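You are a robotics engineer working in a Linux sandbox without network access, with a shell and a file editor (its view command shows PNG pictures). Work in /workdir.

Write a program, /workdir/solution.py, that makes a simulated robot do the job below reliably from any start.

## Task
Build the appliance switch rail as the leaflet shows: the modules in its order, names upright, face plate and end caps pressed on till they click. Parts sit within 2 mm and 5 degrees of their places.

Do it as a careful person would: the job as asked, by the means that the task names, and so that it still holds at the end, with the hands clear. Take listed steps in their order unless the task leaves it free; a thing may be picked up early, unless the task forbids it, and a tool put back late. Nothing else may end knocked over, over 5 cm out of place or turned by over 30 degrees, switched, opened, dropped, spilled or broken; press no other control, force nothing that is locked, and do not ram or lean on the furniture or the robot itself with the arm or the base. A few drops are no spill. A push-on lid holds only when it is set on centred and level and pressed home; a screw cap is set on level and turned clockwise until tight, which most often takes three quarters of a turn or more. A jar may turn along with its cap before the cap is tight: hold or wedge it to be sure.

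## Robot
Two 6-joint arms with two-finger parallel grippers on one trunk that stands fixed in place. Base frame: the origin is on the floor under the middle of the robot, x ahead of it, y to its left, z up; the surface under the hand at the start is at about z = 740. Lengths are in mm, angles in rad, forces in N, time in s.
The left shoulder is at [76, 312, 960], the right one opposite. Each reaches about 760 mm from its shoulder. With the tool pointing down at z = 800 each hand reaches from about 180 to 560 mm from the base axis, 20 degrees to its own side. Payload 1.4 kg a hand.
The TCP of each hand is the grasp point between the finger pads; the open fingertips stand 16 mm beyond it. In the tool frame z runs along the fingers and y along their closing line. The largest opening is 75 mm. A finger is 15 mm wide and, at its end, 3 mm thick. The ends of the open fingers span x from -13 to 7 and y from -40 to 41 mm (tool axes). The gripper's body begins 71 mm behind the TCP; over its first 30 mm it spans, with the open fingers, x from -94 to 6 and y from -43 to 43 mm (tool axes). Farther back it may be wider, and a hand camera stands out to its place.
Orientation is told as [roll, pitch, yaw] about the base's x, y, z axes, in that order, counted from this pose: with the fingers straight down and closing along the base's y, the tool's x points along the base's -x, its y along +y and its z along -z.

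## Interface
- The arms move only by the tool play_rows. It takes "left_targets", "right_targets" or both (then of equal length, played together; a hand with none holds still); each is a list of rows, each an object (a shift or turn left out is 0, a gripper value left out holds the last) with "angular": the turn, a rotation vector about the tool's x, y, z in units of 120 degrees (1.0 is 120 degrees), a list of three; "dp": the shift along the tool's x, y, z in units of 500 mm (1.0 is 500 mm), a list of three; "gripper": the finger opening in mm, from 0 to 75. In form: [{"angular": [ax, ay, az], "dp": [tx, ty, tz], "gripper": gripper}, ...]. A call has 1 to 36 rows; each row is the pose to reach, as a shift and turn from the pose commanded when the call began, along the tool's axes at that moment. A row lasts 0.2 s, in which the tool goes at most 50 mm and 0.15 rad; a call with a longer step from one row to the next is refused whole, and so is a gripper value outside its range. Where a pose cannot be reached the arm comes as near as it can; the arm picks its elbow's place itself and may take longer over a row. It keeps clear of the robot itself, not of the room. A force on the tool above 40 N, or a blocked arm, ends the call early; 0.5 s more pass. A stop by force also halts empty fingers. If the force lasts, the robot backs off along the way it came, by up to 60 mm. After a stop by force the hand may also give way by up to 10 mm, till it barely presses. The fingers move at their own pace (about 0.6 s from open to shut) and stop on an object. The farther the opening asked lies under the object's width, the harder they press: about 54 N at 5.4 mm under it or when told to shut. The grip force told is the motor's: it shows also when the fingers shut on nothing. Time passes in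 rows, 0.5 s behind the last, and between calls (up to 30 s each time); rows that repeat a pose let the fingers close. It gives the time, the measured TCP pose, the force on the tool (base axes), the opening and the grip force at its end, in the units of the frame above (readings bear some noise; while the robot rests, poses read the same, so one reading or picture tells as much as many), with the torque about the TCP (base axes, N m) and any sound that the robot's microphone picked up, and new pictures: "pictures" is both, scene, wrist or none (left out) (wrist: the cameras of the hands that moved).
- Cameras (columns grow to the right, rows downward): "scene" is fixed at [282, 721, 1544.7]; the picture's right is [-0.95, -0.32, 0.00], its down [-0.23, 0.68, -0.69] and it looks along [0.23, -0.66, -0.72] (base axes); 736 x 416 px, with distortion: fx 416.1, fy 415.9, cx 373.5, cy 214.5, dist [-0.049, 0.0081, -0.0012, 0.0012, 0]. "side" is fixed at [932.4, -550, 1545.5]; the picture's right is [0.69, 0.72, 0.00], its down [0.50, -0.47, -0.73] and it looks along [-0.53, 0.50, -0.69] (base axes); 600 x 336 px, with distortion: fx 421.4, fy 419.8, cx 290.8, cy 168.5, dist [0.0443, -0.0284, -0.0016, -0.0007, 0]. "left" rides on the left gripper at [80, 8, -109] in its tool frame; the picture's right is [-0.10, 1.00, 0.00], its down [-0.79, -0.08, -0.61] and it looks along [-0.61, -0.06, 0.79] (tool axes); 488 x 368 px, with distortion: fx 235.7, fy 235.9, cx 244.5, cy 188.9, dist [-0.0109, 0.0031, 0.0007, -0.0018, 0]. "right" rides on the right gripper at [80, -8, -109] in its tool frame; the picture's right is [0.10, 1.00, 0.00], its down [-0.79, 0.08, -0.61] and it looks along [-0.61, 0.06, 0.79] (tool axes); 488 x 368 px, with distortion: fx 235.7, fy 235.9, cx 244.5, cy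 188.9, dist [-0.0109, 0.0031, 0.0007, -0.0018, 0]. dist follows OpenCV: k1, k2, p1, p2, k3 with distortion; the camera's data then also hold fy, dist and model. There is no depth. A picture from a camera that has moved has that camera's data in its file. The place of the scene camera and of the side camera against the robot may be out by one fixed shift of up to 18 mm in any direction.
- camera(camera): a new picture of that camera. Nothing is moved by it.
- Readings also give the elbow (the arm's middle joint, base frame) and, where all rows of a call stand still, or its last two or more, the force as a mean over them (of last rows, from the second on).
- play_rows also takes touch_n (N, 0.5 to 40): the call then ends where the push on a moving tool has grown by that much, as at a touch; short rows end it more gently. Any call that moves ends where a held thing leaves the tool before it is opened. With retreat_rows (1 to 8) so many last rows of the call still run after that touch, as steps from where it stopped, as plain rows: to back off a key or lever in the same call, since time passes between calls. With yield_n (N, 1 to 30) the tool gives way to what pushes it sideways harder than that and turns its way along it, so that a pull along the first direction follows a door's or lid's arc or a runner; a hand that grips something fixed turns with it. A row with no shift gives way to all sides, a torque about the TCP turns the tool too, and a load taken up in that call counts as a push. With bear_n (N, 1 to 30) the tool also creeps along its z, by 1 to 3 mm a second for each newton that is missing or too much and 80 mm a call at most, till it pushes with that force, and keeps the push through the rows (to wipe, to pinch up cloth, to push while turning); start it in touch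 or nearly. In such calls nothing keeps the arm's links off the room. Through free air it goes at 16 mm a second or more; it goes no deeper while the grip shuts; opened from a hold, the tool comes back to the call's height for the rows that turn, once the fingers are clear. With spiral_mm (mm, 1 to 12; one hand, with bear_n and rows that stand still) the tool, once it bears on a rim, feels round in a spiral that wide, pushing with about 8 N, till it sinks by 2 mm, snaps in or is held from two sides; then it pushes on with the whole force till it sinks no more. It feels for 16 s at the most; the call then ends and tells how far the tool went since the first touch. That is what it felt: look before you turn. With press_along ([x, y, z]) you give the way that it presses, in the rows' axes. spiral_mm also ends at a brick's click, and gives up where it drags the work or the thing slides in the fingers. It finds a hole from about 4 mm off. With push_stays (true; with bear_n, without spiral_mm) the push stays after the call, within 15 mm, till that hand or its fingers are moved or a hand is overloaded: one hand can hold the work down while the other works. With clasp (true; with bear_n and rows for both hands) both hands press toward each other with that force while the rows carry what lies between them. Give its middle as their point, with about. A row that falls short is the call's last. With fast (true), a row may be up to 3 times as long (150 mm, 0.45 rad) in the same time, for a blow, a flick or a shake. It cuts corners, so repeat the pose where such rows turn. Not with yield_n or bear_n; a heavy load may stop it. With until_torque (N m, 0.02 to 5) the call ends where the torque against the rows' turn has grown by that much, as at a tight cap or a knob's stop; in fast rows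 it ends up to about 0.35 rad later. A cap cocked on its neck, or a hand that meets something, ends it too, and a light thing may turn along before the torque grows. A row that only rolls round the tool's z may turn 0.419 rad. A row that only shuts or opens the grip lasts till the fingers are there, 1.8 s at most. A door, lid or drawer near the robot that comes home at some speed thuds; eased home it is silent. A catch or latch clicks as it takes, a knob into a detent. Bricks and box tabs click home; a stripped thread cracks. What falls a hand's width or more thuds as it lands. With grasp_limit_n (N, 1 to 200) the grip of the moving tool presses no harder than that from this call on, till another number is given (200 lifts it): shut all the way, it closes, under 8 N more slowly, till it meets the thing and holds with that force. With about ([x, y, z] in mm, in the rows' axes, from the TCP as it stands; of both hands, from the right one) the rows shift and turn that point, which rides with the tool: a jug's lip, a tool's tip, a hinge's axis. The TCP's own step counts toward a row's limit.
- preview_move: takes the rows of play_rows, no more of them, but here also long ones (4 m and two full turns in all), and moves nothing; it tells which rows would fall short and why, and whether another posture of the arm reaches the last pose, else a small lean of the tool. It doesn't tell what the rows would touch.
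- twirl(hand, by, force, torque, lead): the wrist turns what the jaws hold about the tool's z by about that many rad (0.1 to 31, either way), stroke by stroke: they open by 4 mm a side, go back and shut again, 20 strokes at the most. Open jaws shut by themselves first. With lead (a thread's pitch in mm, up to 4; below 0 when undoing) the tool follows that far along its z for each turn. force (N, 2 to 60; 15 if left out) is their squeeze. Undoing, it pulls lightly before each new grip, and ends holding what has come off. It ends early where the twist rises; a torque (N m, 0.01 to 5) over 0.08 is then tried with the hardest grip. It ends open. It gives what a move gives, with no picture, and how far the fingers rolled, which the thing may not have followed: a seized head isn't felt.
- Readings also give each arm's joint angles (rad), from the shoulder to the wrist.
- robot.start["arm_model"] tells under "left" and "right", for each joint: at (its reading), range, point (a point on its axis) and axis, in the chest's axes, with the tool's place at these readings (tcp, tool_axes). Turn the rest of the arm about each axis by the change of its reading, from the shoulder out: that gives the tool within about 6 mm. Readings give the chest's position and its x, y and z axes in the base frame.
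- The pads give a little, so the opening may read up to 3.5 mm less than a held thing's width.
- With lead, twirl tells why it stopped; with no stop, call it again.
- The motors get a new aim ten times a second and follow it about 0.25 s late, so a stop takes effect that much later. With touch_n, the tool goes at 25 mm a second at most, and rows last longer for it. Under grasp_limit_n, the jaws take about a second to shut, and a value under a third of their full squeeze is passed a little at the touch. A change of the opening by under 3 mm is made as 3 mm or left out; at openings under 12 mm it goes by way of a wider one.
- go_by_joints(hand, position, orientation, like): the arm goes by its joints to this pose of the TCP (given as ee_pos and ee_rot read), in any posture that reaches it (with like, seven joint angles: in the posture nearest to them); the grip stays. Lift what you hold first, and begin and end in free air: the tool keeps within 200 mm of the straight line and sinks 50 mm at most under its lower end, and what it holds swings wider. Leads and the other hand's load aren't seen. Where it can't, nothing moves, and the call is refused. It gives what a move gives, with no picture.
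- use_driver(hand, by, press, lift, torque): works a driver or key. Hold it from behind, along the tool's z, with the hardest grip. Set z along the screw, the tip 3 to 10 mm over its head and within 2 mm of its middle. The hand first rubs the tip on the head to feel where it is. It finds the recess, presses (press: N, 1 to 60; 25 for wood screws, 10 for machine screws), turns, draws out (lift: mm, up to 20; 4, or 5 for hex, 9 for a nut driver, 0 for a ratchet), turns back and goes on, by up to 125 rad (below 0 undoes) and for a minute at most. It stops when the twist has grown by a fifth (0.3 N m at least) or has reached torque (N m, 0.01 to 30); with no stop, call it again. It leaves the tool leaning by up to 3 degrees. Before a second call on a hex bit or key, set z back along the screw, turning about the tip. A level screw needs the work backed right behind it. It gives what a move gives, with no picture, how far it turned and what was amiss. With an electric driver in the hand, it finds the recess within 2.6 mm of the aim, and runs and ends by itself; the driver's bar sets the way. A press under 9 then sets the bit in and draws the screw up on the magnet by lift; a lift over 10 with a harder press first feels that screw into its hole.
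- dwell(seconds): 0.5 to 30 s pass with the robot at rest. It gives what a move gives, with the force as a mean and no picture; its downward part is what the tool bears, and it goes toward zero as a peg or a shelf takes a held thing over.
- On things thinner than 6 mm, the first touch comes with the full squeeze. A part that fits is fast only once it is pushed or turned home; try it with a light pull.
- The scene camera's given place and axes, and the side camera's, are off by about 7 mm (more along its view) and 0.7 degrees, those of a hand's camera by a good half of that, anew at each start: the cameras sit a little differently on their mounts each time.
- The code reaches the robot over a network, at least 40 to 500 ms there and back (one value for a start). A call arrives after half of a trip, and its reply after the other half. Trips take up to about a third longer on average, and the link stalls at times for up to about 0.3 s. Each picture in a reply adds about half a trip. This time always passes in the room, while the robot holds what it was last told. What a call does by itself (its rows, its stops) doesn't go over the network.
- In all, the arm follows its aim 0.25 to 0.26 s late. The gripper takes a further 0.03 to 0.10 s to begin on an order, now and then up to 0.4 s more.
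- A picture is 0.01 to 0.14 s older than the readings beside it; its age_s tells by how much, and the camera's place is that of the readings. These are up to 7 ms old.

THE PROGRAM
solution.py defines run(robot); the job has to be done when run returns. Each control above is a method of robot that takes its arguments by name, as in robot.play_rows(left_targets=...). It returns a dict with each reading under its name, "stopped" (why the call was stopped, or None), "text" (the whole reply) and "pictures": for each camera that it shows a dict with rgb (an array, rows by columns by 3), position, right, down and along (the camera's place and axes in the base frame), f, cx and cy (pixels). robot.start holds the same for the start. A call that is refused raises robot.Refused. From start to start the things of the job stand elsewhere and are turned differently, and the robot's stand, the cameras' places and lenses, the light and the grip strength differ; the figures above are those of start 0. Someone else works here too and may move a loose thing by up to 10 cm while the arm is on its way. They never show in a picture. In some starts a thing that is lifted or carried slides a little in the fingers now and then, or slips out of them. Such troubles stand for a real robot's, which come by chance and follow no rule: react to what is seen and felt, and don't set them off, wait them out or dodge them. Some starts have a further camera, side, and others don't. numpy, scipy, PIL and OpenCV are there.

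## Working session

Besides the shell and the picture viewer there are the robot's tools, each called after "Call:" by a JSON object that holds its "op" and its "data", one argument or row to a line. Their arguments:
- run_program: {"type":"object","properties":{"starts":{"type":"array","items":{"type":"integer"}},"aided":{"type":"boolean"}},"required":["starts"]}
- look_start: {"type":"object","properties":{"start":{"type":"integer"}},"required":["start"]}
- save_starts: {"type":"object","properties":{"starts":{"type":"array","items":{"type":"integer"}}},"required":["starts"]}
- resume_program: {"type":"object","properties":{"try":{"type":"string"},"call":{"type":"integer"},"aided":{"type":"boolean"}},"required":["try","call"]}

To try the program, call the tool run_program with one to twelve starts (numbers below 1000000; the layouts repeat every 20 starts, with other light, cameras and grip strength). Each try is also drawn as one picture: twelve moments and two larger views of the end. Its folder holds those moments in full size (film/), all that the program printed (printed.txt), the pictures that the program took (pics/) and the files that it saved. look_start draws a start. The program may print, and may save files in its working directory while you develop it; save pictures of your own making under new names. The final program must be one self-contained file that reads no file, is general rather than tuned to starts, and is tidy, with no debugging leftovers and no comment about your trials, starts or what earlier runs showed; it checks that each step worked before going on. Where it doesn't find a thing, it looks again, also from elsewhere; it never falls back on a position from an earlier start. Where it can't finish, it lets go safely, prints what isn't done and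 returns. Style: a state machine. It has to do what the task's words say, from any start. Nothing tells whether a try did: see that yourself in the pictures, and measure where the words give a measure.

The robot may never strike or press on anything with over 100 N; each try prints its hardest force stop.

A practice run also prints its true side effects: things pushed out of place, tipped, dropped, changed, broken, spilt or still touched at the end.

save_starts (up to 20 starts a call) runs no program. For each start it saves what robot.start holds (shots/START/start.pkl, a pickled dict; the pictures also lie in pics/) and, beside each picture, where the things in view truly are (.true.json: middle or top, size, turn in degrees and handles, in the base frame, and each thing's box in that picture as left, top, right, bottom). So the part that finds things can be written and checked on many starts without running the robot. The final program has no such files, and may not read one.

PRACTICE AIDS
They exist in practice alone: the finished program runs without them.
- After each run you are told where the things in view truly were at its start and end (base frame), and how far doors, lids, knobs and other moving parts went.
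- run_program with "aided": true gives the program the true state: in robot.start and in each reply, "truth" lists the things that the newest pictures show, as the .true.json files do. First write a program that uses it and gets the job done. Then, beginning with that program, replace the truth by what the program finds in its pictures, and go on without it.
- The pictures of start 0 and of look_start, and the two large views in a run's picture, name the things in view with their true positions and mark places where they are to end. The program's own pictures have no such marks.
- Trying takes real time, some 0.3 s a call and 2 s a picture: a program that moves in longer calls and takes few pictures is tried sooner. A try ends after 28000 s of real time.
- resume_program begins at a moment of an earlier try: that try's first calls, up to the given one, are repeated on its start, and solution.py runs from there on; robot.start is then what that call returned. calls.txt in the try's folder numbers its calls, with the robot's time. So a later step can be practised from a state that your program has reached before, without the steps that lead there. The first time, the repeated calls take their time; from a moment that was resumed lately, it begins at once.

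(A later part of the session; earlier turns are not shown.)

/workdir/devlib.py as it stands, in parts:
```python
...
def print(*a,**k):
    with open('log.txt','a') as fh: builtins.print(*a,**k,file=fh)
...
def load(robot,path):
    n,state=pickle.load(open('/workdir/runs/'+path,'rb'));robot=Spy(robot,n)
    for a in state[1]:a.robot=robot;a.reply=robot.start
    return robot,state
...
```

```bash
cd /workdir; ls runs/038_start1016 runs/038_start1016/film; ls runs/038_start1016/pics | tail -4; for r in 037_start1002 037_start1008 038_start1014; do echo == $r; grep -n -i -B3 -A1 'left the tool\|stopped' runs/$r/calls.txt | cut -c1-170 | head -14; done; head -5 runs/038_start1014/calls.txt | cut -c1-200; cat so.py | head -40
```

```text
runs/038_start1016:
calls.txt
film
film.png
pics
printed.txt
solution.py

runs/038_start1016/film:
00_0s.png
01_25s.png
02_48s.png
03_72s.png
04_99s.png
05_128s.png
06_153s.png
07_198s.png
08_257s.png
09_322s.png
10_383s.png
11_466s.png
314_right.json
314_right.png
316_right.json
316_right.png
== 037_start1002
== 037_start1008
== 038_start1014
1 3.1 s play_rows
2 3.9 s go_by_joints
3 6.8 s play_rows
4 7.0 s camera
5 9.5 s play_rows
import glob,re
for f in sorted(glob.glob('runs/0[123]*/log.txt')):
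    L=open(f).read().split('\n')
    if not any('## survey' in l for l in L):continue
    picks=[];out=[];plan=None
    for l in L:
        m=re.match(r'\s+plan (.*?) (left|right)',l)
        if m:plan=m.group(1).split()[0][:5]
        if l.startswith('## put_aside') or l.startswith('## fit'):picks.append(plan+('*' if 'put_aside' in l else ''))
        if 'STOPPED' in l and 'left the tool' in l:out.append((len(picks),picks[-1] if picks else None,re.search(r'row (\d+)',l).group(1)))
    print(f[5:17],len(picks),picks[:3],out or '')
```

```bash
cd /workdir; cat mont.py | head -30; ls runs/038_start1016/pics | grep png | tail -5; for r in 037_start1002 037_start1008 038_start1014; do echo == $r; cat runs/$r/printed.txt | cut -c1-100; ls runs/$r/pics | grep png | sed -n 1,34p | tr '\n' ' '; echo; done
```

```text
import sys,cv2,numpy as np
ims=[cv2.imread(f)[200:] for f in sys.argv[1:]]
if len(ims)%2:ims.append(ims[-1]*0)
cv2.imwrite('/workdir/tmp/m.jpg',cv2.resize(np.vstack([np.hstack(ims[i:i+2]) for i in range(0,len(ims),2)]),None,fx=.75,fy=.75,interpolation=cv2.INTER_AREA))
305_right.png
307_right.png
310_right.png
314_right.png
316_right.png
== 037_start1002
Setback: the left arm was stopped: stopped in row 6 (left hand): the held thing left the tool; the c
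The rail is built.
000_left.png 000_right.png 000_scene.png 000_side.png 005_right.png 007_right.png 010_right.png 015_left.png 017_left.png 020_left.png 023_left.png 025_left.png 028_left.png 030_left.png 034_left.png 040_left.png 043_left.png 045_left.png 049_left.png 051_left.png 053_left.png 056_left.png 058_left.png 061_left.png 064_left.png 068_right.png 071_right.png 075_right.png 081_right.png 085_left.png 087_left.png 091_left.png 093_left.png 096_left.png 
== 037_start1008
Setback: the left arm was stopped: stopped in row 6 (left hand): the held thing left the tool; the c
Setback: the fuse isn't where it was
The rail is built.
000_left.png 000_right.png 000_scene.png 000_side.png 005_right.png 007_right.png 010_right.png 015_left.png 017_left.png 020_left.png 023_left.png 025_left.png 027_left.png 030_left.png 034_left.png 040_left.png 043_left.png 045_left.png 047_left.png 056_left.png 059_left.png 061_left.png 065_left.png 067_left.png 070_left.png 073_left.png 077_right.png 080_right.png 082_right.png 086_right.png 092_right.png 096_left.png 098_left.png 100_left.png 
== 038_start1014
Setback: the left arm was stopped: stopped in row 20 (left hand): the held thing left the tool; the 
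Setback: the right hand doesn't get into place with the red module
Setback: the left arm was stopped: stopped in row 6 (left hand): the held thing left the tool; the c
Setback: the fuse isn't where it was
The rail is built.
000_left.png 000_right.png 000_scene.png 000_side.png 005_right.png 007_right.png 010_right.png 015_left.png 017_left.png 020_left.png 023_left.png 027_right.png 031_left.png 033_left.png 036_left.png 045_left.png 047_left.png 050_left.png 052_left.png 056_left.png 059_left.png 061_left.png 063_left.png 066_left.png 069_left.png 072_left.png 076_right.png 079_right.png 081_right.png 083_right.png 085_right.png 090_right.png 093_right.png 096_right.png 
```

View /workdir/runs/038_start1016/pics/316_right.png

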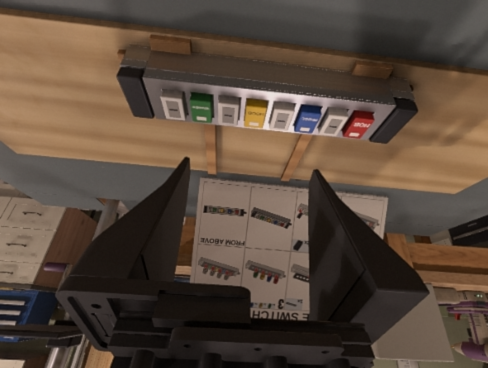

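```bash
cd /workdir; python3 - <<'E'
import cv2,numpy as np
rows=[('037_start1002',['034_left','040_left','045_left','049_left','051_left','053_left']),
('037_start1008',['030_left','034_left','040_left','047_left','056_left','059_left']),
('038_start1014',['036_left','045_left','047_left','052_left','056_left','059_left'])]
out=[]
for r,ns in rows:
    l=[]
    for n in ns:
        im=cv2.resize(cv2.imread(f'runs/{r}/pics/{n}.png'),None,fx=.55,fy=.55,interpolation=cv2.INTER_AREA)
        cv2.putText(im,r[-4:]+' '+n,(3,14),0,.45,(0,255,255),1);l.append(im)
    out.append(np.hstack(l))
cv2.imwrite('tmp/slips.jpg',np.vstack(out))
E
for r in 037_start1002 037_start1008 038_start1014; do echo == $r; sed -n 28,62p runs/$r/calls.txt | awk '{printf "%s:%s:%s ",$1,$2,substr($4,1,3)}'; echo; done
```

```text
== 037_start1002
28:53.0:pla 29:54.0:pla 30:55.4:pla 31:57.2:pla 32:57.3:cam 33:61.7:pla 34:61.8:cam 35:63.8:pla 36:63.9:cam 37:65.5:pla 38:68.3:pla 39:68.4:cam 40:70.4:pla 41:70.5:cam 42:72.1:pla 43:72.2:cam 44:73.8:pla 45:73.8:cam 46:75.4:pla 47:75.5:cam 48:82.8:pla 49:82.8:cam 50:84.8:pla 51:86.6:pla 52:86.7:cam 53:91.6:pla 54:96.1:pla 55:96.2:cam 56:98.2:pla 57:98.3:cam 58:99.9:pla 59:103.7:pla 60:103.8:cam 61:106.1:pla 62:107.1:pla 
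== 037_start1008
28:52.0:pla 29:53.0:pla 30:55.2:pla 31:57.0:pla 32:57.1:cam 33:61.4:pla 34:61.5:cam 35:63.3:pla 36:63.4:cam 37:65.1:pla 38:65.2:cam 39:66.7:pla 40:69.0:pla 41:70.6:pla 42:72.4:pla 43:73.2:go_ 44:74.9:pla 45:75.0:cam 46:78.5:pla 47:78.5:cam 48:80.5:pla 49:80.6:cam 50:82.8:pla 51:85.6:pla 52:85.7:cam 53:87.7:pla 54:87.8:cam 55:95.0:pla 56:95.0:cam 57:97.0:pla 58:98.8:pla 59:98.9:cam 60:103.7:pla 61:108.1:pla 62:108.2:cam 
== 038_start1014
28:57.5:cam 29:59.1:pla 30:63.6:pla 31:65.2:pla 32:67.1:pla 33:68.0:go_ 34:70.5:pla 35:70.6:cam 36:75.3:pla 37:75.6:cam 38:77.7:pla 39:77.8:cam 40:79.5:pla 41:79.6:cam 42:81.2:pla 43:84.1:pla 44:84.2:cam 45:86.3:pla 46:86.5:cam 47:88.2:pla 48:88.3:cam 49:90.0:pla 50:90.1:cam 51:91.8:pla 52:91.9:cam 53:99.2:pla 54:99.3:cam 55:101.0:pla 56:102.8:pla 57:103.0:cam 58:108.2:pla 59:112.5:pla 60:112.6:cam 61:114.7:pla 62:114.8:cam 
```

View /workdir/tmp/slips.jpg

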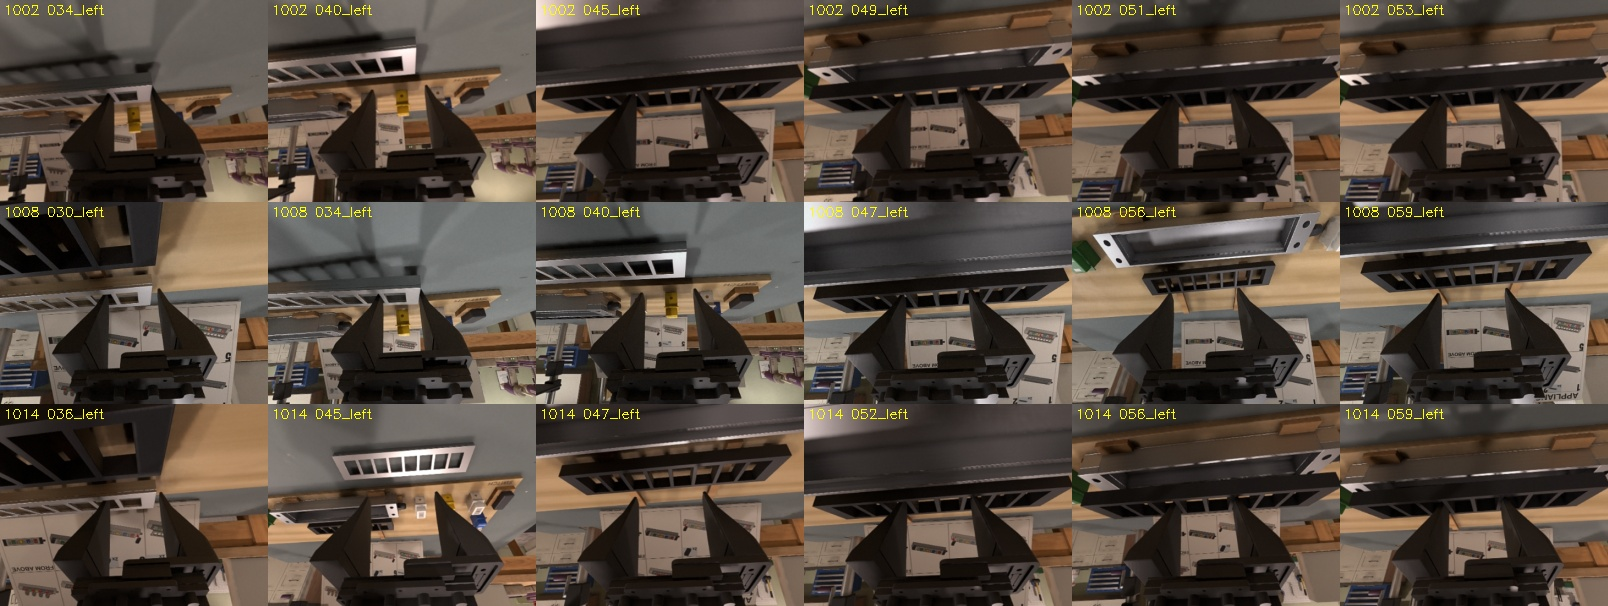

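```bash
cd /workdir; python3 - <<'E'
import cv2,numpy as np,glob,json
out=[]
for r in ['037_start1002','038_start1014']:
    fs=sorted(glob.glob(f'runs/{r}/pics/*_left.json'))
    P=[(f.split('/')[-1][:-5],np.round(json.load(open(f))['position']).astype(int)) for f in fs]
    print(r,' '.join(f"{n[:3]}:{p[0]},{p[1]},{p[2]}" for n,p in P if int(n[:3])>60))
E
```

```text
037_start1002 061:353,58,851 064:356,56,887 085:407,16,921 087:410,16,886 091:493,257,950 093:493,254,929 096:501,238,908 099:502,238,942 102:575,493,952 104:586,488,914 106:585,491,910 110:489,178,967 112:491,183,948 114:500,162,924 118:501,162,959 120:510,423,925 122:512,417,911 125:511,419,888 128:491,148,942 130:494,150,923 133:500,131,905 136:501,132,939 163:511,477,931 166:511,475,892 169:491,226,947 171:492,225,929 174:500,210,908 177:500,210,941 179:511,347,932 181:512,345,895 185:491,170,946 187:493,171,929 189:500,152,910 192:501,152,942 241:405,311,883 243:404,312,847 250:259,198,971 253:390,315,884 255:389,314,848 258:484,143,932 260:483,143,915 262:483,143,914 264:482,143,914 266:483,142,914 270:501,145,895 273:501,146,928 276:502,138,917 280:502,137,942 283:511,533,921 285:513,529,885 287:512,528,885 290:504,268,935 292:507,274,920 296:503,272,905 299:503,272,940 302:502,282,913 306:500,280,937
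038_start1014 061:363,46,886 063:358,47,885 066:359,46,885 069:352,49,850 072:353,48,887 106:394,11,923 108:400,15,888 121:420,18,917 123:420,20,882 126:485,263,942 129:487,262,922 131:494,244,904 135:494,244,940 137:579,493,954 139:578,489,939 141:579,488,913 145:481,178,966 147:483,180,946 150:493,160,925 153:493,161,961 155:504,416,935 157:504,410,923 160:505,408,895 162:504,412,895 164:504,412,899 167:483,143,951 169:485,146,934 172:483,143,932 174:483,143,935 176:484,141,936 178:492,124,915 182:492,124,950 204:504,477,936 209:348,389,970 211:502,343,934 213:503,347,898 216:484,226,949 218:485,225,934 221:493,208,914 224:493,210,950 226:577,438,945 228:576,433,906 231:483,160,961 234:483,164,940 236:492,142,921 239:492,143,958 286:396,315,886 289:396,318,850 292:476,144,932 294:476,143,923 296:475,143,919 298:474,143,920 300:475,143,926 304:493,145,904 307:494,146,944 310:493,139,921 314:495,137,949 316:503,534,924 318:506,529,886 322:498,268,936 324:500,274,922 327:496,273,904 330:495,274,940 333:495,282,914 338:492,279,941
```

```bash
cd /workdir; ls runs/038_start1014/pics | grep png | awk -F_ '$1>=85 && $1<=126' | tr '\n' ' '; python3 - <<'E'
import cv2,numpy as np,glob
f2=[f for f in sorted(glob.glob('runs/038_start1014/pics/*.png')) if 100<=int(f.split('/')[-1][:3])<=126]
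f1=[f'runs/037_start1002/pics/{n}_left.png' for n in ('243','250','255')]
l=[]
for f in (f1+f2)[:12]:
    im=cv2.resize(cv2.imread(f),None,fx=.7,fy=.7,interpolation=cv2.INTER_AREA)
    cv2.putText(im,f.split('/')[1][-4:]+' '+f.split('/')[-1][:-4],(3,14),0,.45,(0,255,255),1);l.append(im)
while len(l)%4:l.append(l[0]*0)
cv2.imwrite('tmp/slips2.jpg',np.vstack([np.hstack(l[i:i+4]) for i in range(0,len(l),4)]))
E
```

```text
085_right.png 090_right.png 093_right.png 096_right.png 102_right.png 106_left.png 108_left.png 117_right.png 121_left.png 123_left.png 126_left.png 
```

View /workdir/tmp/slips2.jpg

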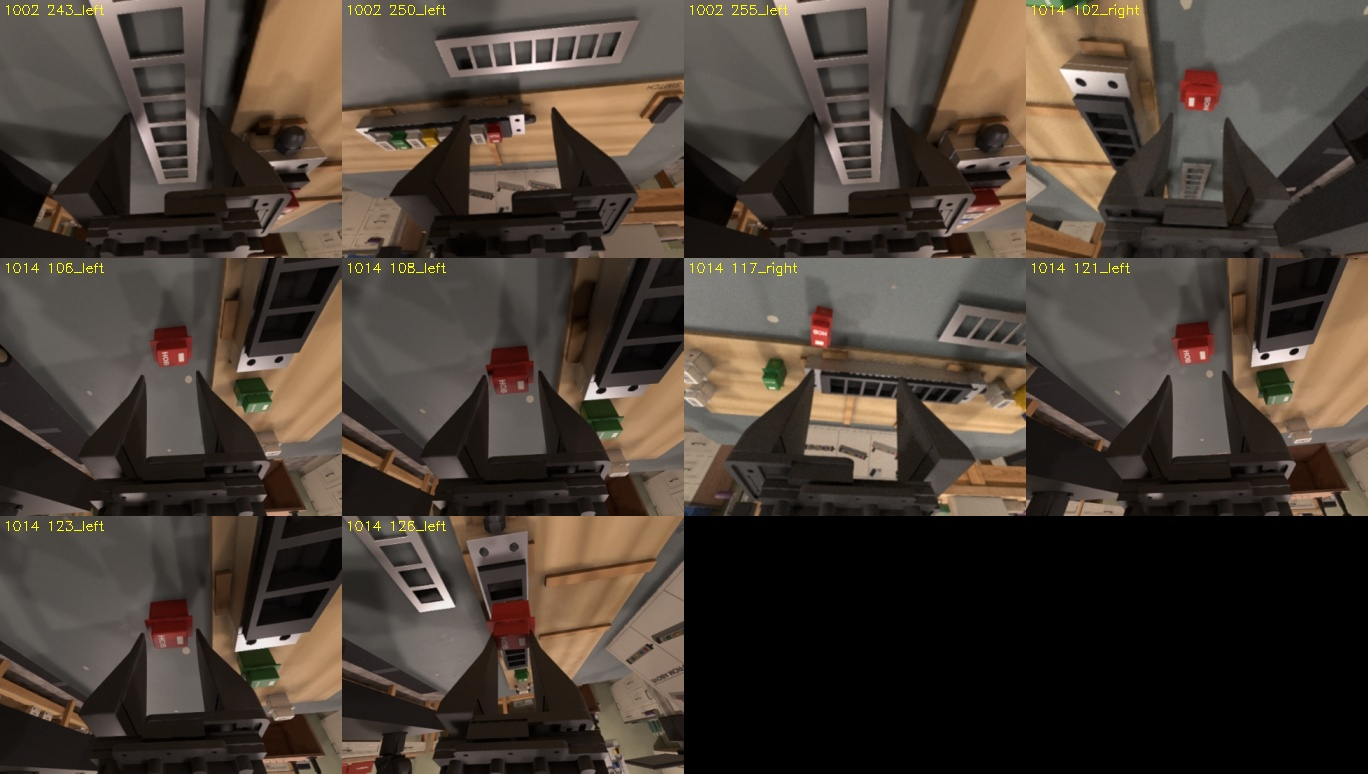

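Call:
{"op": "run_program", "data": {
  "starts": [52340,81761,113902,240583,377124,455665,509286,638447,771908,904329]
}}

```text
start 52340: the program ran to its end; ended at 546 s after 306 calls; force stops 0; side effects: none; picture: runs/039_start52340/film.png
truly, at the start (base frame, mm): module grid middle [571.0, 45.0, 768.0], turned -90.0 degrees; red hob module middle [493.0, -225.0, 774.0], turned -90.0 degrees; white fuse module middle [493.0, 250.0, 774.0], turned -90.0 degrees; blue fridge module middle [568.0, 415.0, 774.0], turned -90.0 degrees; white fuse module middle [493.0, 380.0, 774.0], turned -90.0 degrees; yellow hood module middle [493.0, 315.0, 774.0], turned -90.0 degrees; white fuse module middle [568.0, -325.0, 774.0], turned -90.0 degrees; green washer module middle [493.0, -160.0, 774.0], turned -90.0 degrees; white fuse module middle [493.0, -290.0, 774.0], turned -90.0 degrees; face plate middle [656.0, 45.0, 767.0], turned -90.0 degrees; end cap middle [493.0, 445.0, 766.0], turned -90.0 degrees; end cap middle [493.0, -355.0, 766.0], turned -90.0 degrees
truly, at the end (base frame, mm): module grid middle [484.0, 44.0, 786.0], turned -90.0 degrees; red hob module middle [484.0, 142.0, 788.0], turned -90.0 degrees; white fuse module middle [484.0, 58.0, 788.0], turned -90.0 degrees; blue fridge module middle [484.0, 86.0, 788.0], turned -90.0 degrees; white fuse module middle [484.0, 114.0, 788.0], turned -90.0 degrees; yellow hood module middle [484.0, 30.0, 788.0], turned -90.0 degrees; white fuse module middle [484.0, -54.0, 788.0], turned -90.0 degrees; green washer module middle [484.0, -26.0, 788.0], turned -90.0 degrees; white fuse module middle [484.0, 2.0, 788.0], turned -90.0 degrees; face plate middle [484.0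, 45.0, 793.0], turned -90.0 degrees; end cap middle [484.0, 183.0, 790.0], turned -90.0 degrees; end cap middle [484.0, -93.0, 790.0], turned -91.0 degrees; aluminium trough middle [484.0, 55.0, 769.0], turned -90.0 degrees; switch kit board middle [568.0, 45.0, 751.0], turned -90.0 degrees
truly, parts that move: laser bracket slides from 0 (shut) to 160 (open) mm: -0 at the start, -0 to -0 on the way, -0 at the end; laser pole crank turns from 0 (shut) to 2880 (open) degrees: -0 at the start, -0 to -0 on the way, -0 at the end
The rail is built.

start 81761: the program ran to its end; ended at 522 s after 324 calls; force stops 0; side effects: none; picture: runs/039_start81761/film.png
truly, at the start (base frame, mm): module grid middle [571.0, 45.0, 768.0], turned -90.0 degrees; red hob module middle [493.0, -225.0, 774.0], turned -90.0 degrees; white fuse module middle [493.0, 250.0, 774.0], turned -90.0 degrees; blue fridge module middle [568.0, 415.0, 774.0], turned -90.0 degrees; white fuse module middle [493.0, 380.0, 774.0], turned -90.0 degrees; yellow hood module middle [493.0, 315.0, 774.0], turned -90.0 degrees; white fuse module middle [568.0, -325.0, 774.0], turned -90.0 degrees; green washer module middle [493.0, -160.0, 774.0], turned -90.0 degrees; white fuse module middle [493.0, -290.0, 774.0], turned -90.0 degrees; face plate middle [656.0, 45.0, 767.0], turned -90.0 degrees; end cap middle [493.0, 445.0, 766.0], turned -90.0 degrees; end cap middle [493.0, -355.0, 766.0], turned -90.0 degrees; aluminium trough middle [484.0, 56.0, 769.0], turned -90.0 degrees; switch kit board middle [568.0, 45.0, 751.0], turned -90.0 degrees
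truly, at the end (base frame, mm): module grid middle [484.0, 45.0, 786.0], turned -90.0 degrees; red hob module middle [483.0, 143.0, 788.0], turned -90.0 degrees; white fuse module middle [483.0, 115.0, 788.0], turned -90.0 degrees; blue fridge module middle [483.0, 87.0, 788.0], turned -90.0 degrees; white fuse module middle [483.0, 59.0, 788.0], turned -90.0 degrees; yellow hood module middle [483.0, 31.0, 788.0], turned -90.0 degrees; white fuse module middle [483.0, -52.0, 788.0], turned -90.0 degrees; green washer module middle [483.0, -25.0, 788.0], turned -90.0 degrees; white fuse module middle [483.0, 3.0, 788.0], turned -90.0 degrees; face plate middle [484.0, 46.0, 793.0], turned -90.0 degrees; end cap middle [483.0, 184.0, 790.0], turned -90.0 degrees; end cap middle [484.0, -92.0, 790.0], turned -90.0 degrees; aluminium trough middle [484.0, 56.0, 769.0], turned -90.0 degrees; switch kit board middle [568.0, 45.0, 751.0], turned -90.0 degrees
truly, parts that move: laser bracket slides from 0 (shut) to 160 (open) mm: -0 at the start, -0 to -0 on the way, -0 at the end; laser pole crank turns from 0 (shut) to 2880 (open) degrees: -0 at the start, -0 to -0 on the way, -0 at the end
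Setback: the left arm was stopped: stopped in row 6 (left hand): the held thing left the tool; the commanded pose is now the measured one
The rail is built.

start 113902: the program ran to its end; ended at 483 s after 284 calls; force stops 0; side effects: none; picture: runs/039_start113902/film.png
truly, at the start (base frame, mm): module grid middle [571.0, 45.0, 768.0], turned -90.0 degrees; red hob module middle [493.0, -225.0, 774.0], turned -90.0 degrees; white fuse module middle [493.0, 250.0, 774.0], turned -90.0 degrees; blue fridge module middle [568.0, 415.0, 774.0], turned -90.0 degrees; white fuse module middle [493.0, 380.0, 774.0], turned -90.0 degrees; yellow hood module middle [493.0, 315.0, 774.0], turned -90.0 degrees; white fuse module middle [568.0, -325.0, 774.0], turned -90.0 degrees; green washer module middle [493.0, -160.0, 774.0], turned -90.0 degrees; white fuse module middle [493.0, -290.0, 774.0], turned -90.0 degrees; face plate middle [656.0, 45.0, 767.0], turned -90.0 degrees; end cap middle [493.0, 445.0, 766.0], turned -90.0 degrees; end cap middle [493.0, -355.0, 766.0], turned -90.0 degrees; aluminium trough middle [484.0, 56.0, 769.0], turned -90.0 degrees; switch kit board middle [568.0, 45.0, 751.0], turned -90.0 degrees
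truly, at the end (base frame, mm): module grid middle [484.0, 46.0, 786.0], turned -90.0 degrees; red hob module middle [484.0, 144.0, 788.0], turned -90.0 degrees; white fuse module middle [484.0, 60.0, 788.0], turned -90.0 degrees; blue fridge module middle [484.0, 88.0, 788.0], turned -90.0 degrees; white fuse module middle [484.0, 116.0, 788.0], turned -90.0 degrees; yellow hood module middle [484.0, 32.0, 788.0], turned -90.0 degrees; white fuse module middle [484.0, -52.0, 788.0], turned -90.0 degrees; green washer module middle [484.0, -24.0, 788.0], turned -90.0 degrees; white fuse module middle [484.0, 4.0, 788.0], turned -90.0 degrees; face plate middle [484.0, 46.0, 793.0], turned -90.0 degrees; end cap middle [484.0, 184.0, 790.0], turned -89.0 degrees; end cap middle [484.0, -92.0, 790.0], turned -90.0 degrees; aluminium trough middle [484.0, 56.0, 769.0], turned -90.0 degrees; switch kit board middle [568.0, 45.0, 751.0], turned -90.0 degrees
truly, parts that move: laser bracket slides from 0 (shut) to 160 (open) mm: -0 at the start, -0 to -0 on the way, -0 at the end
Setback: the left hand doesn't get into place with the face plate
The rail is built.

start 240583: the program ran to its end; ended at 697 s after 350 calls; force stops 0; side effects: none; picture: runs/039_start240583/film.png
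truly, at the start (base frame, mm): module grid middle [571.0, 45.0, 768.0], turned -90.0 degrees; red hob module middle [493.0, -225.0, 774.0], turned -90.0 degrees; white fuse module middle [493.0, 250.0, 774.0], turned -90.0 degrees; blue fridge module middle [568.0, 415.0, 774.0], turned -90.0 degrees; white fuse module middle [493.0, 380.0, 774.0], turned -90.0 degrees; yellow hood module middle [493.0, 315.0, 774.0], turned -90.0 degrees; white fuse module middle [568.0, -325.0, 774.0], turned -90.0 degrees; green washer module middle [493.0, -160.0, 774.0], turned -90.0 degrees; white fuse module middle [493.0, -290.0, 774.0], turned -90.0 degrees; face plate middle [656.0, 45.0, 767.0], turned -90.0 degrees; end cap middle [493.0, 445.0, 766.0], turned -90.0 degrees; end cap middle [493.0, -355.0, 766.0], turned -90.0 degrees
truly, at the end (base frame, mm): module grid middle [485.0, 46.0, 786.0], turned -90.0 degrees; red hob module middle [484.0, 144.0, 788.0], turned -90.0 degrees; white fuse module middle [484.0, 60.0, 788.0], turned -90.0 degrees; blue fridge module middle [484.0, 88.0, 788.0], turned -90.0 degrees; white fuse module middle [484.0, 116.0, 788.0], turned -90.0 degrees; yellow hood module middle [484.0, 32.0, 788.0], turned -90.0 degrees; white fuse module middle [484.0, -52.0, 788.0], turned -90.0 degrees; green washer module middle [484.0, -24.0, 788.0], turned -90.0 degrees; white fuse module middle [484.0, 4.0, 788.0], turned -90.0 degrees; face plate middle [484.0, 46.0, 793.0], turned -90.0 degrees; end cap middle [484.0, 184.0, 790.0], turned -90.0 degrees; end cap middle [484.0, -92.0, 790.0], turned -90.0 degrees; aluminium trough middle [484.0, 56.0, 769.0], turned -90.0 degrees; switch kit board middle [568.0, 45.0, 751.0], turned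 -90.0 degrees
truly, parts that move: laser bracket slides from 0 (shut) to 160 (open) mm: -0 at the start, -0 to -0 on the way, -0 at the end; laser pole crank turns from 0 (shut) to 2880 (open) degrees: -0 at the start, -0 to -0 on the way, -0 at the end
Setback: the yellow module isn't where it was
The rail is built.

start 377124: the program ran to its end; ended at 681 s after 308 calls; force stops 0; side effects: none; picture: runs/039_start377124/film.png
truly, at the start (base frame, mm): module grid middle [571.0, 45.0, 768.0], turned -90.0 degrees; red hob module middle [493.0, -225.0, 774.0], turned -90.0 degrees; white fuse module middle [493.0, 250.0, 774.0], turned -90.0 degrees; blue fridge module middle [568.0, 415.0, 774.0], turned -90.0 degrees; white fuse module middle [493.0, 380.0, 774.0], turned -90.0 degrees; yellow hood module middle [493.0, 315.0, 774.0], turned -90.0 degrees; white fuse module middle [568.0, -325.0, 774.0], turned -90.0 degrees; green washer module middle [493.0, -160.0, 774.0], turned -90.0 degrees; white fuse module middle [493.0, -290.0, 774.0], turned -90.0 degrees; face plate middle [656.0, 45.0, 767.0], turned -90.0 degrees; end cap middle [493.0, 445.0, 766.0], turned -90.0 degrees; end cap middle [493.0, -355.0, 766.0], turned -90.0 degrees; aluminium trough middle [484.0, 56.0, 769.0], turned -90.0 degrees; switch kit board middle [568.0, 45.0, 751.0], turned -90.0 degrees
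truly, at the end (base frame, mm): module grid middle [484.0, 45.0, 786.0], turned -90.0 degrees; red hob module middle [483.0, 142.0, 788.0], turned -90.0 degrees; white fuse module middle [484.0, 58.0, 788.0], turned -90.0 degrees; blue fridge module middle [484.0, 86.0, 788.0], turned -90.0 degrees; white fuse module middle [483.0, 114.0, 788.0], turned -90.0 degrees; yellow hood module middle [484.0, 31.0, 788.0], turned -90.0 degrees; white fuse module middle [484.0, -53.0, 788.0], turned -90.0 degrees; green washer module middle [484.0, -25.0, 788.0], turned -90.0 degrees; white fuse module middle [484.0, 3.0, 788.0], turned -90.0 degrees; face plate middle [484.0, 45.0, 793.0], turned -90.0 degrees; end cap middle [483.0, 183.0, 790.0], turned -89.0 degrees; end cap middle [484.0, -93.0, 790.0], turned -90.0 degrees; aluminium trough middle [484.0, 55.0, 769.0], turned -90.0 degrees; switch kit board middle [568.0, 45.0, 751.0], turned -90.0 degrees
truly, parts that move: laser bracket slides from 0 (shut) to 160 (open) mm: -0 at the start, -0 to -0 on the way, -0 at the end; laser pole crank turns from 0 (shut) to 2880 (open) degrees: -0 at the start, -0 to -0 on the way, -0 at the end
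The rail is built.

start 455665: the program ran to its end; ended at 537 s after 332 calls; force stops 0; side effects: none; picture: runs/039_start455665/film.png
truly, at the start (base frame, mm): module grid middle [571.0, 45.0, 768.0], turned -90.0 degrees; red hob module middle [493.0, -225.0, 774.0], turned -90.0 degrees; white fuse module middle [493.0, 250.0, 774.0], turned -90.0 degrees; blue fridge module middle [568.0, 415.0, 774.0], turned -90.0 degrees; white fuse module middle [493.0, 380.0, 774.0], turned -90.0 degrees; yellow hood module middle [493.0, 315.0, 774.0], turned -90.0 degrees; white fuse module middle [568.0, -325.0, 774.0], turned -90.0 degrees; green washer module middle [493.0, -160.0, 774.0], turned -90.0 degrees; white fuse module middle [493.0, -290.0, 774.0], turned -90.0 degrees; face plate middle [656.0, 45.0, 767.0], turned -90.0 degrees; end cap middle [493.0, 445.0, 766.0], turned -90.0 degrees; end cap middle [493.0, -355.0, 766.0], turned -90.0 degrees; aluminium trough middle [484.0, 56.0, 769.0], turned -90.0 degrees; switch kit board middle [568.0, 45.0, 751.0], turned -90.0 degrees
truly, at the end (base frame, mm): module grid middle [484.0, 45.0, 786.0], turned -90.0 degrees; red hob module middle [484.0, 144.0, 788.0], turned -90.0 degrees; white fuse module middle [484.0, 60.0, 788.0], turned -90.0 degrees; blue fridge module middle [484.0, 88.0, 788.0], turned -90.0 degrees; white fuse module middle [484.0, 116.0, 788.0], turned -90.0 degrees; yellow hood module middle [484.0, 32.0, 788.0], turned -90.0 degrees; white fuse module middle [484.0, -52.0, 788.0], turned -90.0 degrees; green washer module middle [484.0, -24.0, 788.0], turned -90.0 degrees; white fuse module middle [484.0, 4.0, 788.0], turned -90.0 degrees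; face plate middle [484.0, 46.0, 793.0], turned -90.0 degrees; end cap middle [484.0, 184.0, 790.0], turned -90.0 degrees; end cap middle [484.0, -92.0, 790.0], turned -90.0 degrees; aluminium trough middle [484.0, 56.0, 769.0], turned -90.0 degrees; switch kit board middle [568.0, 45.0, 751.0], turned -90.0 degrees
truly, parts that move: laser bracket slides from 0 (shut) to 160 (open) mm: -0 at the start, -0 to -0 on the way, -0 at the end; laser pole crank turns from 0 (shut) to 2880 (open) degrees: -0 at the start, -0 to -0 on the way, -0 at the end
The rail is built.

start 509286: the program ran to its end; ended at 675 s after 324 calls; force stops 0; side effects: none; picture: runs/039_start509286/film.png
truly, at the start (base frame, mm): module grid middle [571.0, 45.0, 768.0], turned -90.0 degrees; red hob module middle [493.0, -225.0, 774.0], turned -90.0 degrees; white fuse module middle [493.0, 250.0, 774.0], turned -90.0 degrees; blue fridge module middle [568.0, 415.0, 774.0], turned -90.0 degrees; white fuse module middle [493.0, 380.0, 774.0], turned -90.0 degrees; yellow hood module middle [493.0, 315.0, 774.0], turned -90.0 degrees; white fuse module middle [568.0, -325.0, 774.0], turned -90.0 degrees; green washer module middle [493.0, -160.0, 774.0], turned -90.0 degrees; white fuse module middle [493.0, -290.0, 774.0], turned -90.0 degrees; face plate middle [656.0, 45.0, 767.0], turned -90.0 degrees; end cap middle [493.0, 445.0, 766.0], turned -90.0 degrees; end cap middle [493.0, -355.0, 766.0], turned -90.0 degrees; aluminium trough middle [484.0, 56.0, 769.0], turned -90.0 degrees; switch kit board middle [568.0, 45.0, 751.0], turned -90.0 degrees
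truly, at the end (base frame, mm): module grid middle [484.0, 45.0, 786.0], turned -90.0 degrees; red hob module middle [484.0, 143.0, 788.0], turned -90.0 degrees; white fuse module middle [484.0, 59.0, 788.0], turned -90.0 degrees; blue fridge module middle [484.0, 87.0, 788.0], turned -90.0 degrees; white fuse module middle [484.0, 115.0, 788.0], turned -90.0 degrees; yellow hood module middle [484.0, 31.0, 788.0], turned -90.0 degrees; white fuse module middle [484.0, -53.0, 788.0], turned -90.0 degrees; green washer module middle [484.0, -25.0, 788.0], turned -90.0 degrees; white fuse module middle [484.0, 3.0, 788.0], turned -90.0 degrees; face plate middle [484.0, 45.0, 793.0], turned -90.0 degrees; end cap middle [484.0, 183.0, 790.0], turned -90.0 degrees; end cap middle [484.0, -93.0, 790.0], turned -91.0 degrees; aluminium trough middle [484.0, 56.0, 769.0], turned -90.0 degrees; switch kit board middle [568.0, 45.0, 751.0], turned -90.0 degrees
truly, parts that move: laser bracket slides from 0 (shut) to 160 (open) mm: -0 at the start, -0 to -0 on the way, -0 at the end; laser pole crank turns from 0 (shut) to 2880 (open) degrees: -0 at the start, -0 to -0 on the way, -0 at the end
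Setback: the fuse isn't where it was
The rail is built.

start 638447: the program ran to its end; ended at 495 s after 276 calls; force stops 0; side effects: none; picture: runs/039_start638447/film.png
truly, at the start (base frame, mm): module grid middle [571.0, 45.0, 768.0], turned -90.0 degrees; red hob module middle [493.0, -225.0, 774.0], turned -90.0 degrees; white fuse module middle [493.0, 250.0, 774.0], turned -90.0 degrees; blue fridge module middle [568.0, 415.0, 774.0], turned -90.0 degrees; white fuse module middle [493.0, 380.0, 774.0], turned -90.0 degrees; yellow hood module middle [493.0, 315.0, 774.0], turned -90.0 degrees; white fuse module middle [568.0, -325.0, 774.0], turned -90.0 degrees; green washer module middle [493.0, -160.0, 774.0], turned -90.0 degrees; white fuse module middle [493.0, -290.0, 774.0], turned -90.0 degrees; face plate middle [656.0, 45.0, 767.0], turned -90.0 degrees; end cap middle [493.0, 445.0, 766.0], turned -90.0 degrees; end cap middle [493.0, -355.0, 766.0], turned -90.0 degrees; aluminium trough middle [484.0, 56.0, 769.0], turned -90.0 degrees; switch kit board middle [568.0, 45.0, 751.0], turned -90.0 degrees
truly, at the end (base frame, mm): module grid middle [484.0, 45.0, 786.0], turned -90.0 degrees; red hob module middle [484.0, 143.0, 788.0], turned -90.0 degrees; white fuse module middle [484.0, 59.0, 788.0], turned -90.0 degrees; blue fridge module middle [484.0, 87.0, 788.0], turned -90.0 degrees; white fuse module middle [484.0, 115.0, 788.0], turned -90.0 degrees; yellow hood module middle [484.0, 31.0, 788.0], turned -90.0 degrees; white fuse module middle [484.0, -53.0, 788.0], turned -90.0 degrees; green washer module middle [484.0, -25.0, 788.0], turned -90.0 degrees; white fuse module middle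 [484.0, 3.0, 788.0], turned -90.0 degrees; face plate middle [484.0, 45.0, 793.0], turned -90.0 degrees; end cap middle [484.0, 183.0, 790.0], turned -91.0 degrees; end cap middle [484.0, -93.0, 790.0], turned -91.0 degrees; aluminium trough middle [484.0, 55.0, 769.0], turned -90.0 degrees; switch kit board middle [568.0, 45.0, 751.0], turned -90.0 degrees
truly, parts that move: laser bracket slides from 0 (shut) to 160 (open) mm: -0 at the start, -0 to -0 on the way, -0 at the end; laser pole crank turns from 0 (shut) to 2880 (open) degrees: -0 at the start, -0 to -0 on the way, -0 at the end
The rail is built.

start 771908: the program ran to its end; ended at 624 s after 349 calls; force stops 0; side effects: none; picture: runs/039_start771908/film.png
truly, at the start (base frame, mm): module grid middle [571.0, 45.0, 768.0], turned -90.0 degrees; red hob module middle [493.0, -225.0, 774.0], turned -90.0 degrees; white fuse module middle [493.0, 250.0, 774.0], turned -90.0 degrees; blue fridge module middle [568.0, 415.0, 774.0], turned -90.0 degrees; white fuse module middle [493.0, 380.0, 774.0], turned -90.0 degrees; yellow hood module middle [493.0, 315.0, 774.0], turned -90.0 degrees; white fuse module middle [568.0, -325.0, 774.0], turned -90.0 degrees; green washer module middle [493.0, -160.0, 774.0], turned -90.0 degrees; white fuse module middle [493.0, -290.0, 774.0], turned -90.0 degrees; face plate middle [656.0, 45.0, 767.0], turned -90.0 degrees; end cap middle [493.0, 445.0, 766.0], turned -90.0 degrees; end cap middle [493.0, -355.0, 766.0], turned -90.0 degrees; aluminium trough middle [484.0, 56.0, 769.0], turned -90.0 degrees; switch kit board middle [568.0, 45.0, 751.0], turned -90.0 degrees
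truly, at the end (base frame, mm): module grid middle [483.0, 45.0, 786.0], turned -90.0 degrees; red hob module middle [483.0, 143.0, 788.0], turned -90.0 degrees; white fuse module middle [483.0, 59.0, 788.0], turned -90.0 degrees; blue fridge module middle [483.0, 87.0, 788.0], turned -90.0 degrees; white fuse module middle [483.0, 115.0, 788.0], turned -90.0 degrees; yellow hood module middle [483.0, 31.0, 788.0], turned -90.0 degrees; white fuse module middle [483.0, -53.0, 788.0], turned -90.0 degrees; green washer module middle [483.0, -25.0, 788.0], turned -90.0 degrees; white fuse module middle [483.0, 3.0, 788.0], turned -90.0 degrees; face plate middle [483.0, 45.0, 793.0], turned -90.0 degrees; end cap middle [483.0, 183.0, 790.0], turned -90.0 degrees; end cap middle [483.0, -93.0, 790.0], turned -90.0 degrees; aluminium trough middle [483.0, 56.0, 769.0], turned -90.0 degrees; switch kit board middle [568.0, 45.0, 751.0], turned -90.0 degrees
truly, parts that move: laser bracket slides from 0 (shut) to 160 (open) mm: -0 at the start, -0 to -0 on the way, -0 at the end; laser pole crank turns from 0 (shut) to 2880 (open) degrees: -0 at the start, -0 to -0 on the way, -0 at the end
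Setback: the left arm was stopped: stopped in row 7 (left hand): the held thing left the tool; the commanded pose is now the measured one
Setback: the left hand doesn't get into place with the blue module
Setback: the right hand doesn't get into place with the fuse
Setback: the left arm was stopped: stopped in row 7 (left hand): the held thing left the tool; the commanded pose is now the measured one
Setback: the left hand doesn't get into place with the face plate
The rail is built.

start 904329: the program ran to its end; ended at 663 s after 338 calls; force stops 0; side effects: none; picture: runs/039_start904329/film.png
truly, at the start (base frame, mm): module grid middle [571.0, 45.0, 768.0], turned -90.0 degrees; red hob module middle [493.0, -225.0, 774.0], turned -90.0 degrees; white fuse module middle [493.0, 250.0, 774.0], turned -90.0 degrees; blue fridge module middle [568.0, 415.0, 774.0], turned -90.0 degrees; white fuse module middle [493.0, 380.0, 774.0], turned -90.0 degrees; yellow hood module middle [493.0, 315.0, 774.0], turned -90.0 degrees; white fuse module middle [568.0, -325.0, 774.0], turned -90.0 degrees; green washer module middle [493.0, -160.0, 774.0], turned -90.0 degrees; white fuse module middle [493.0, -290.0, 774.0], turned -90.0 degrees; face plate middle [656.0, 45.0, 767.0], turned -90.0 degrees; end cap middle [493.0, 445.0, 766.0], turned -90.0 degrees; end cap middle [493.0, -355.0, 766.0], turned -90.0 degrees; aluminium trough middle [484.0, 56.0, 769.0], turned -90.0 degrees; switch kit board middle [568.0, 45.0, 751.0], turned -90.0 degrees
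truly, at the end (base frame, mm): module grid middle [484.0, 44.0, 786.0], turned -90.0 degrees; red hob module middle [484.0, 142.0, 788.0], turned -90.0 degrees; white fuse module middle [484.0, 58.0, 788.0], turned -90.0 degrees; blue fridge module middle [484.0, 86.0, 788.0], turned -90.0 degrees; white fuse module middle [484.0, 114.0, 788.0], turned -90.0 degrees; yellow hood module middle [484.0, 30.0, 788.0], turned -90.0 degrees; white fuse module middle [484.0, -54.0, 788.0], turned -90.0 degrees; green washer module middle [484.0, -26.0, 788.0], turned -90.0 degrees; white fuse module middle [484.0, 2.0, 788.0], turned -90.0 degrees; face plate middle [484.0, 45.0, 793.0], turned -90.0 degrees; end cap middle [484.0, 183.0, 790.0], turned -90.0 degrees; end cap middle [484.0, -93.0, 790.0], turned -90.0 degrees; aluminium trough middle [484.0, 55.0, 769.0], turned -90.0 degrees; switch kit board middle [568.0, 45.0, 751.0], turned -90.0 degrees
truly, parts that move: laser bracket slides from 0 (shut) to 160 (open) mm: -0 at the start, -0 to -0 on the way, -0 at the end; laser pole crank turns from 0 (shut) to 2880 (open) degrees: -0 at the start, -0 to -0 on the way, -0 at the end
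The rail is built.
```

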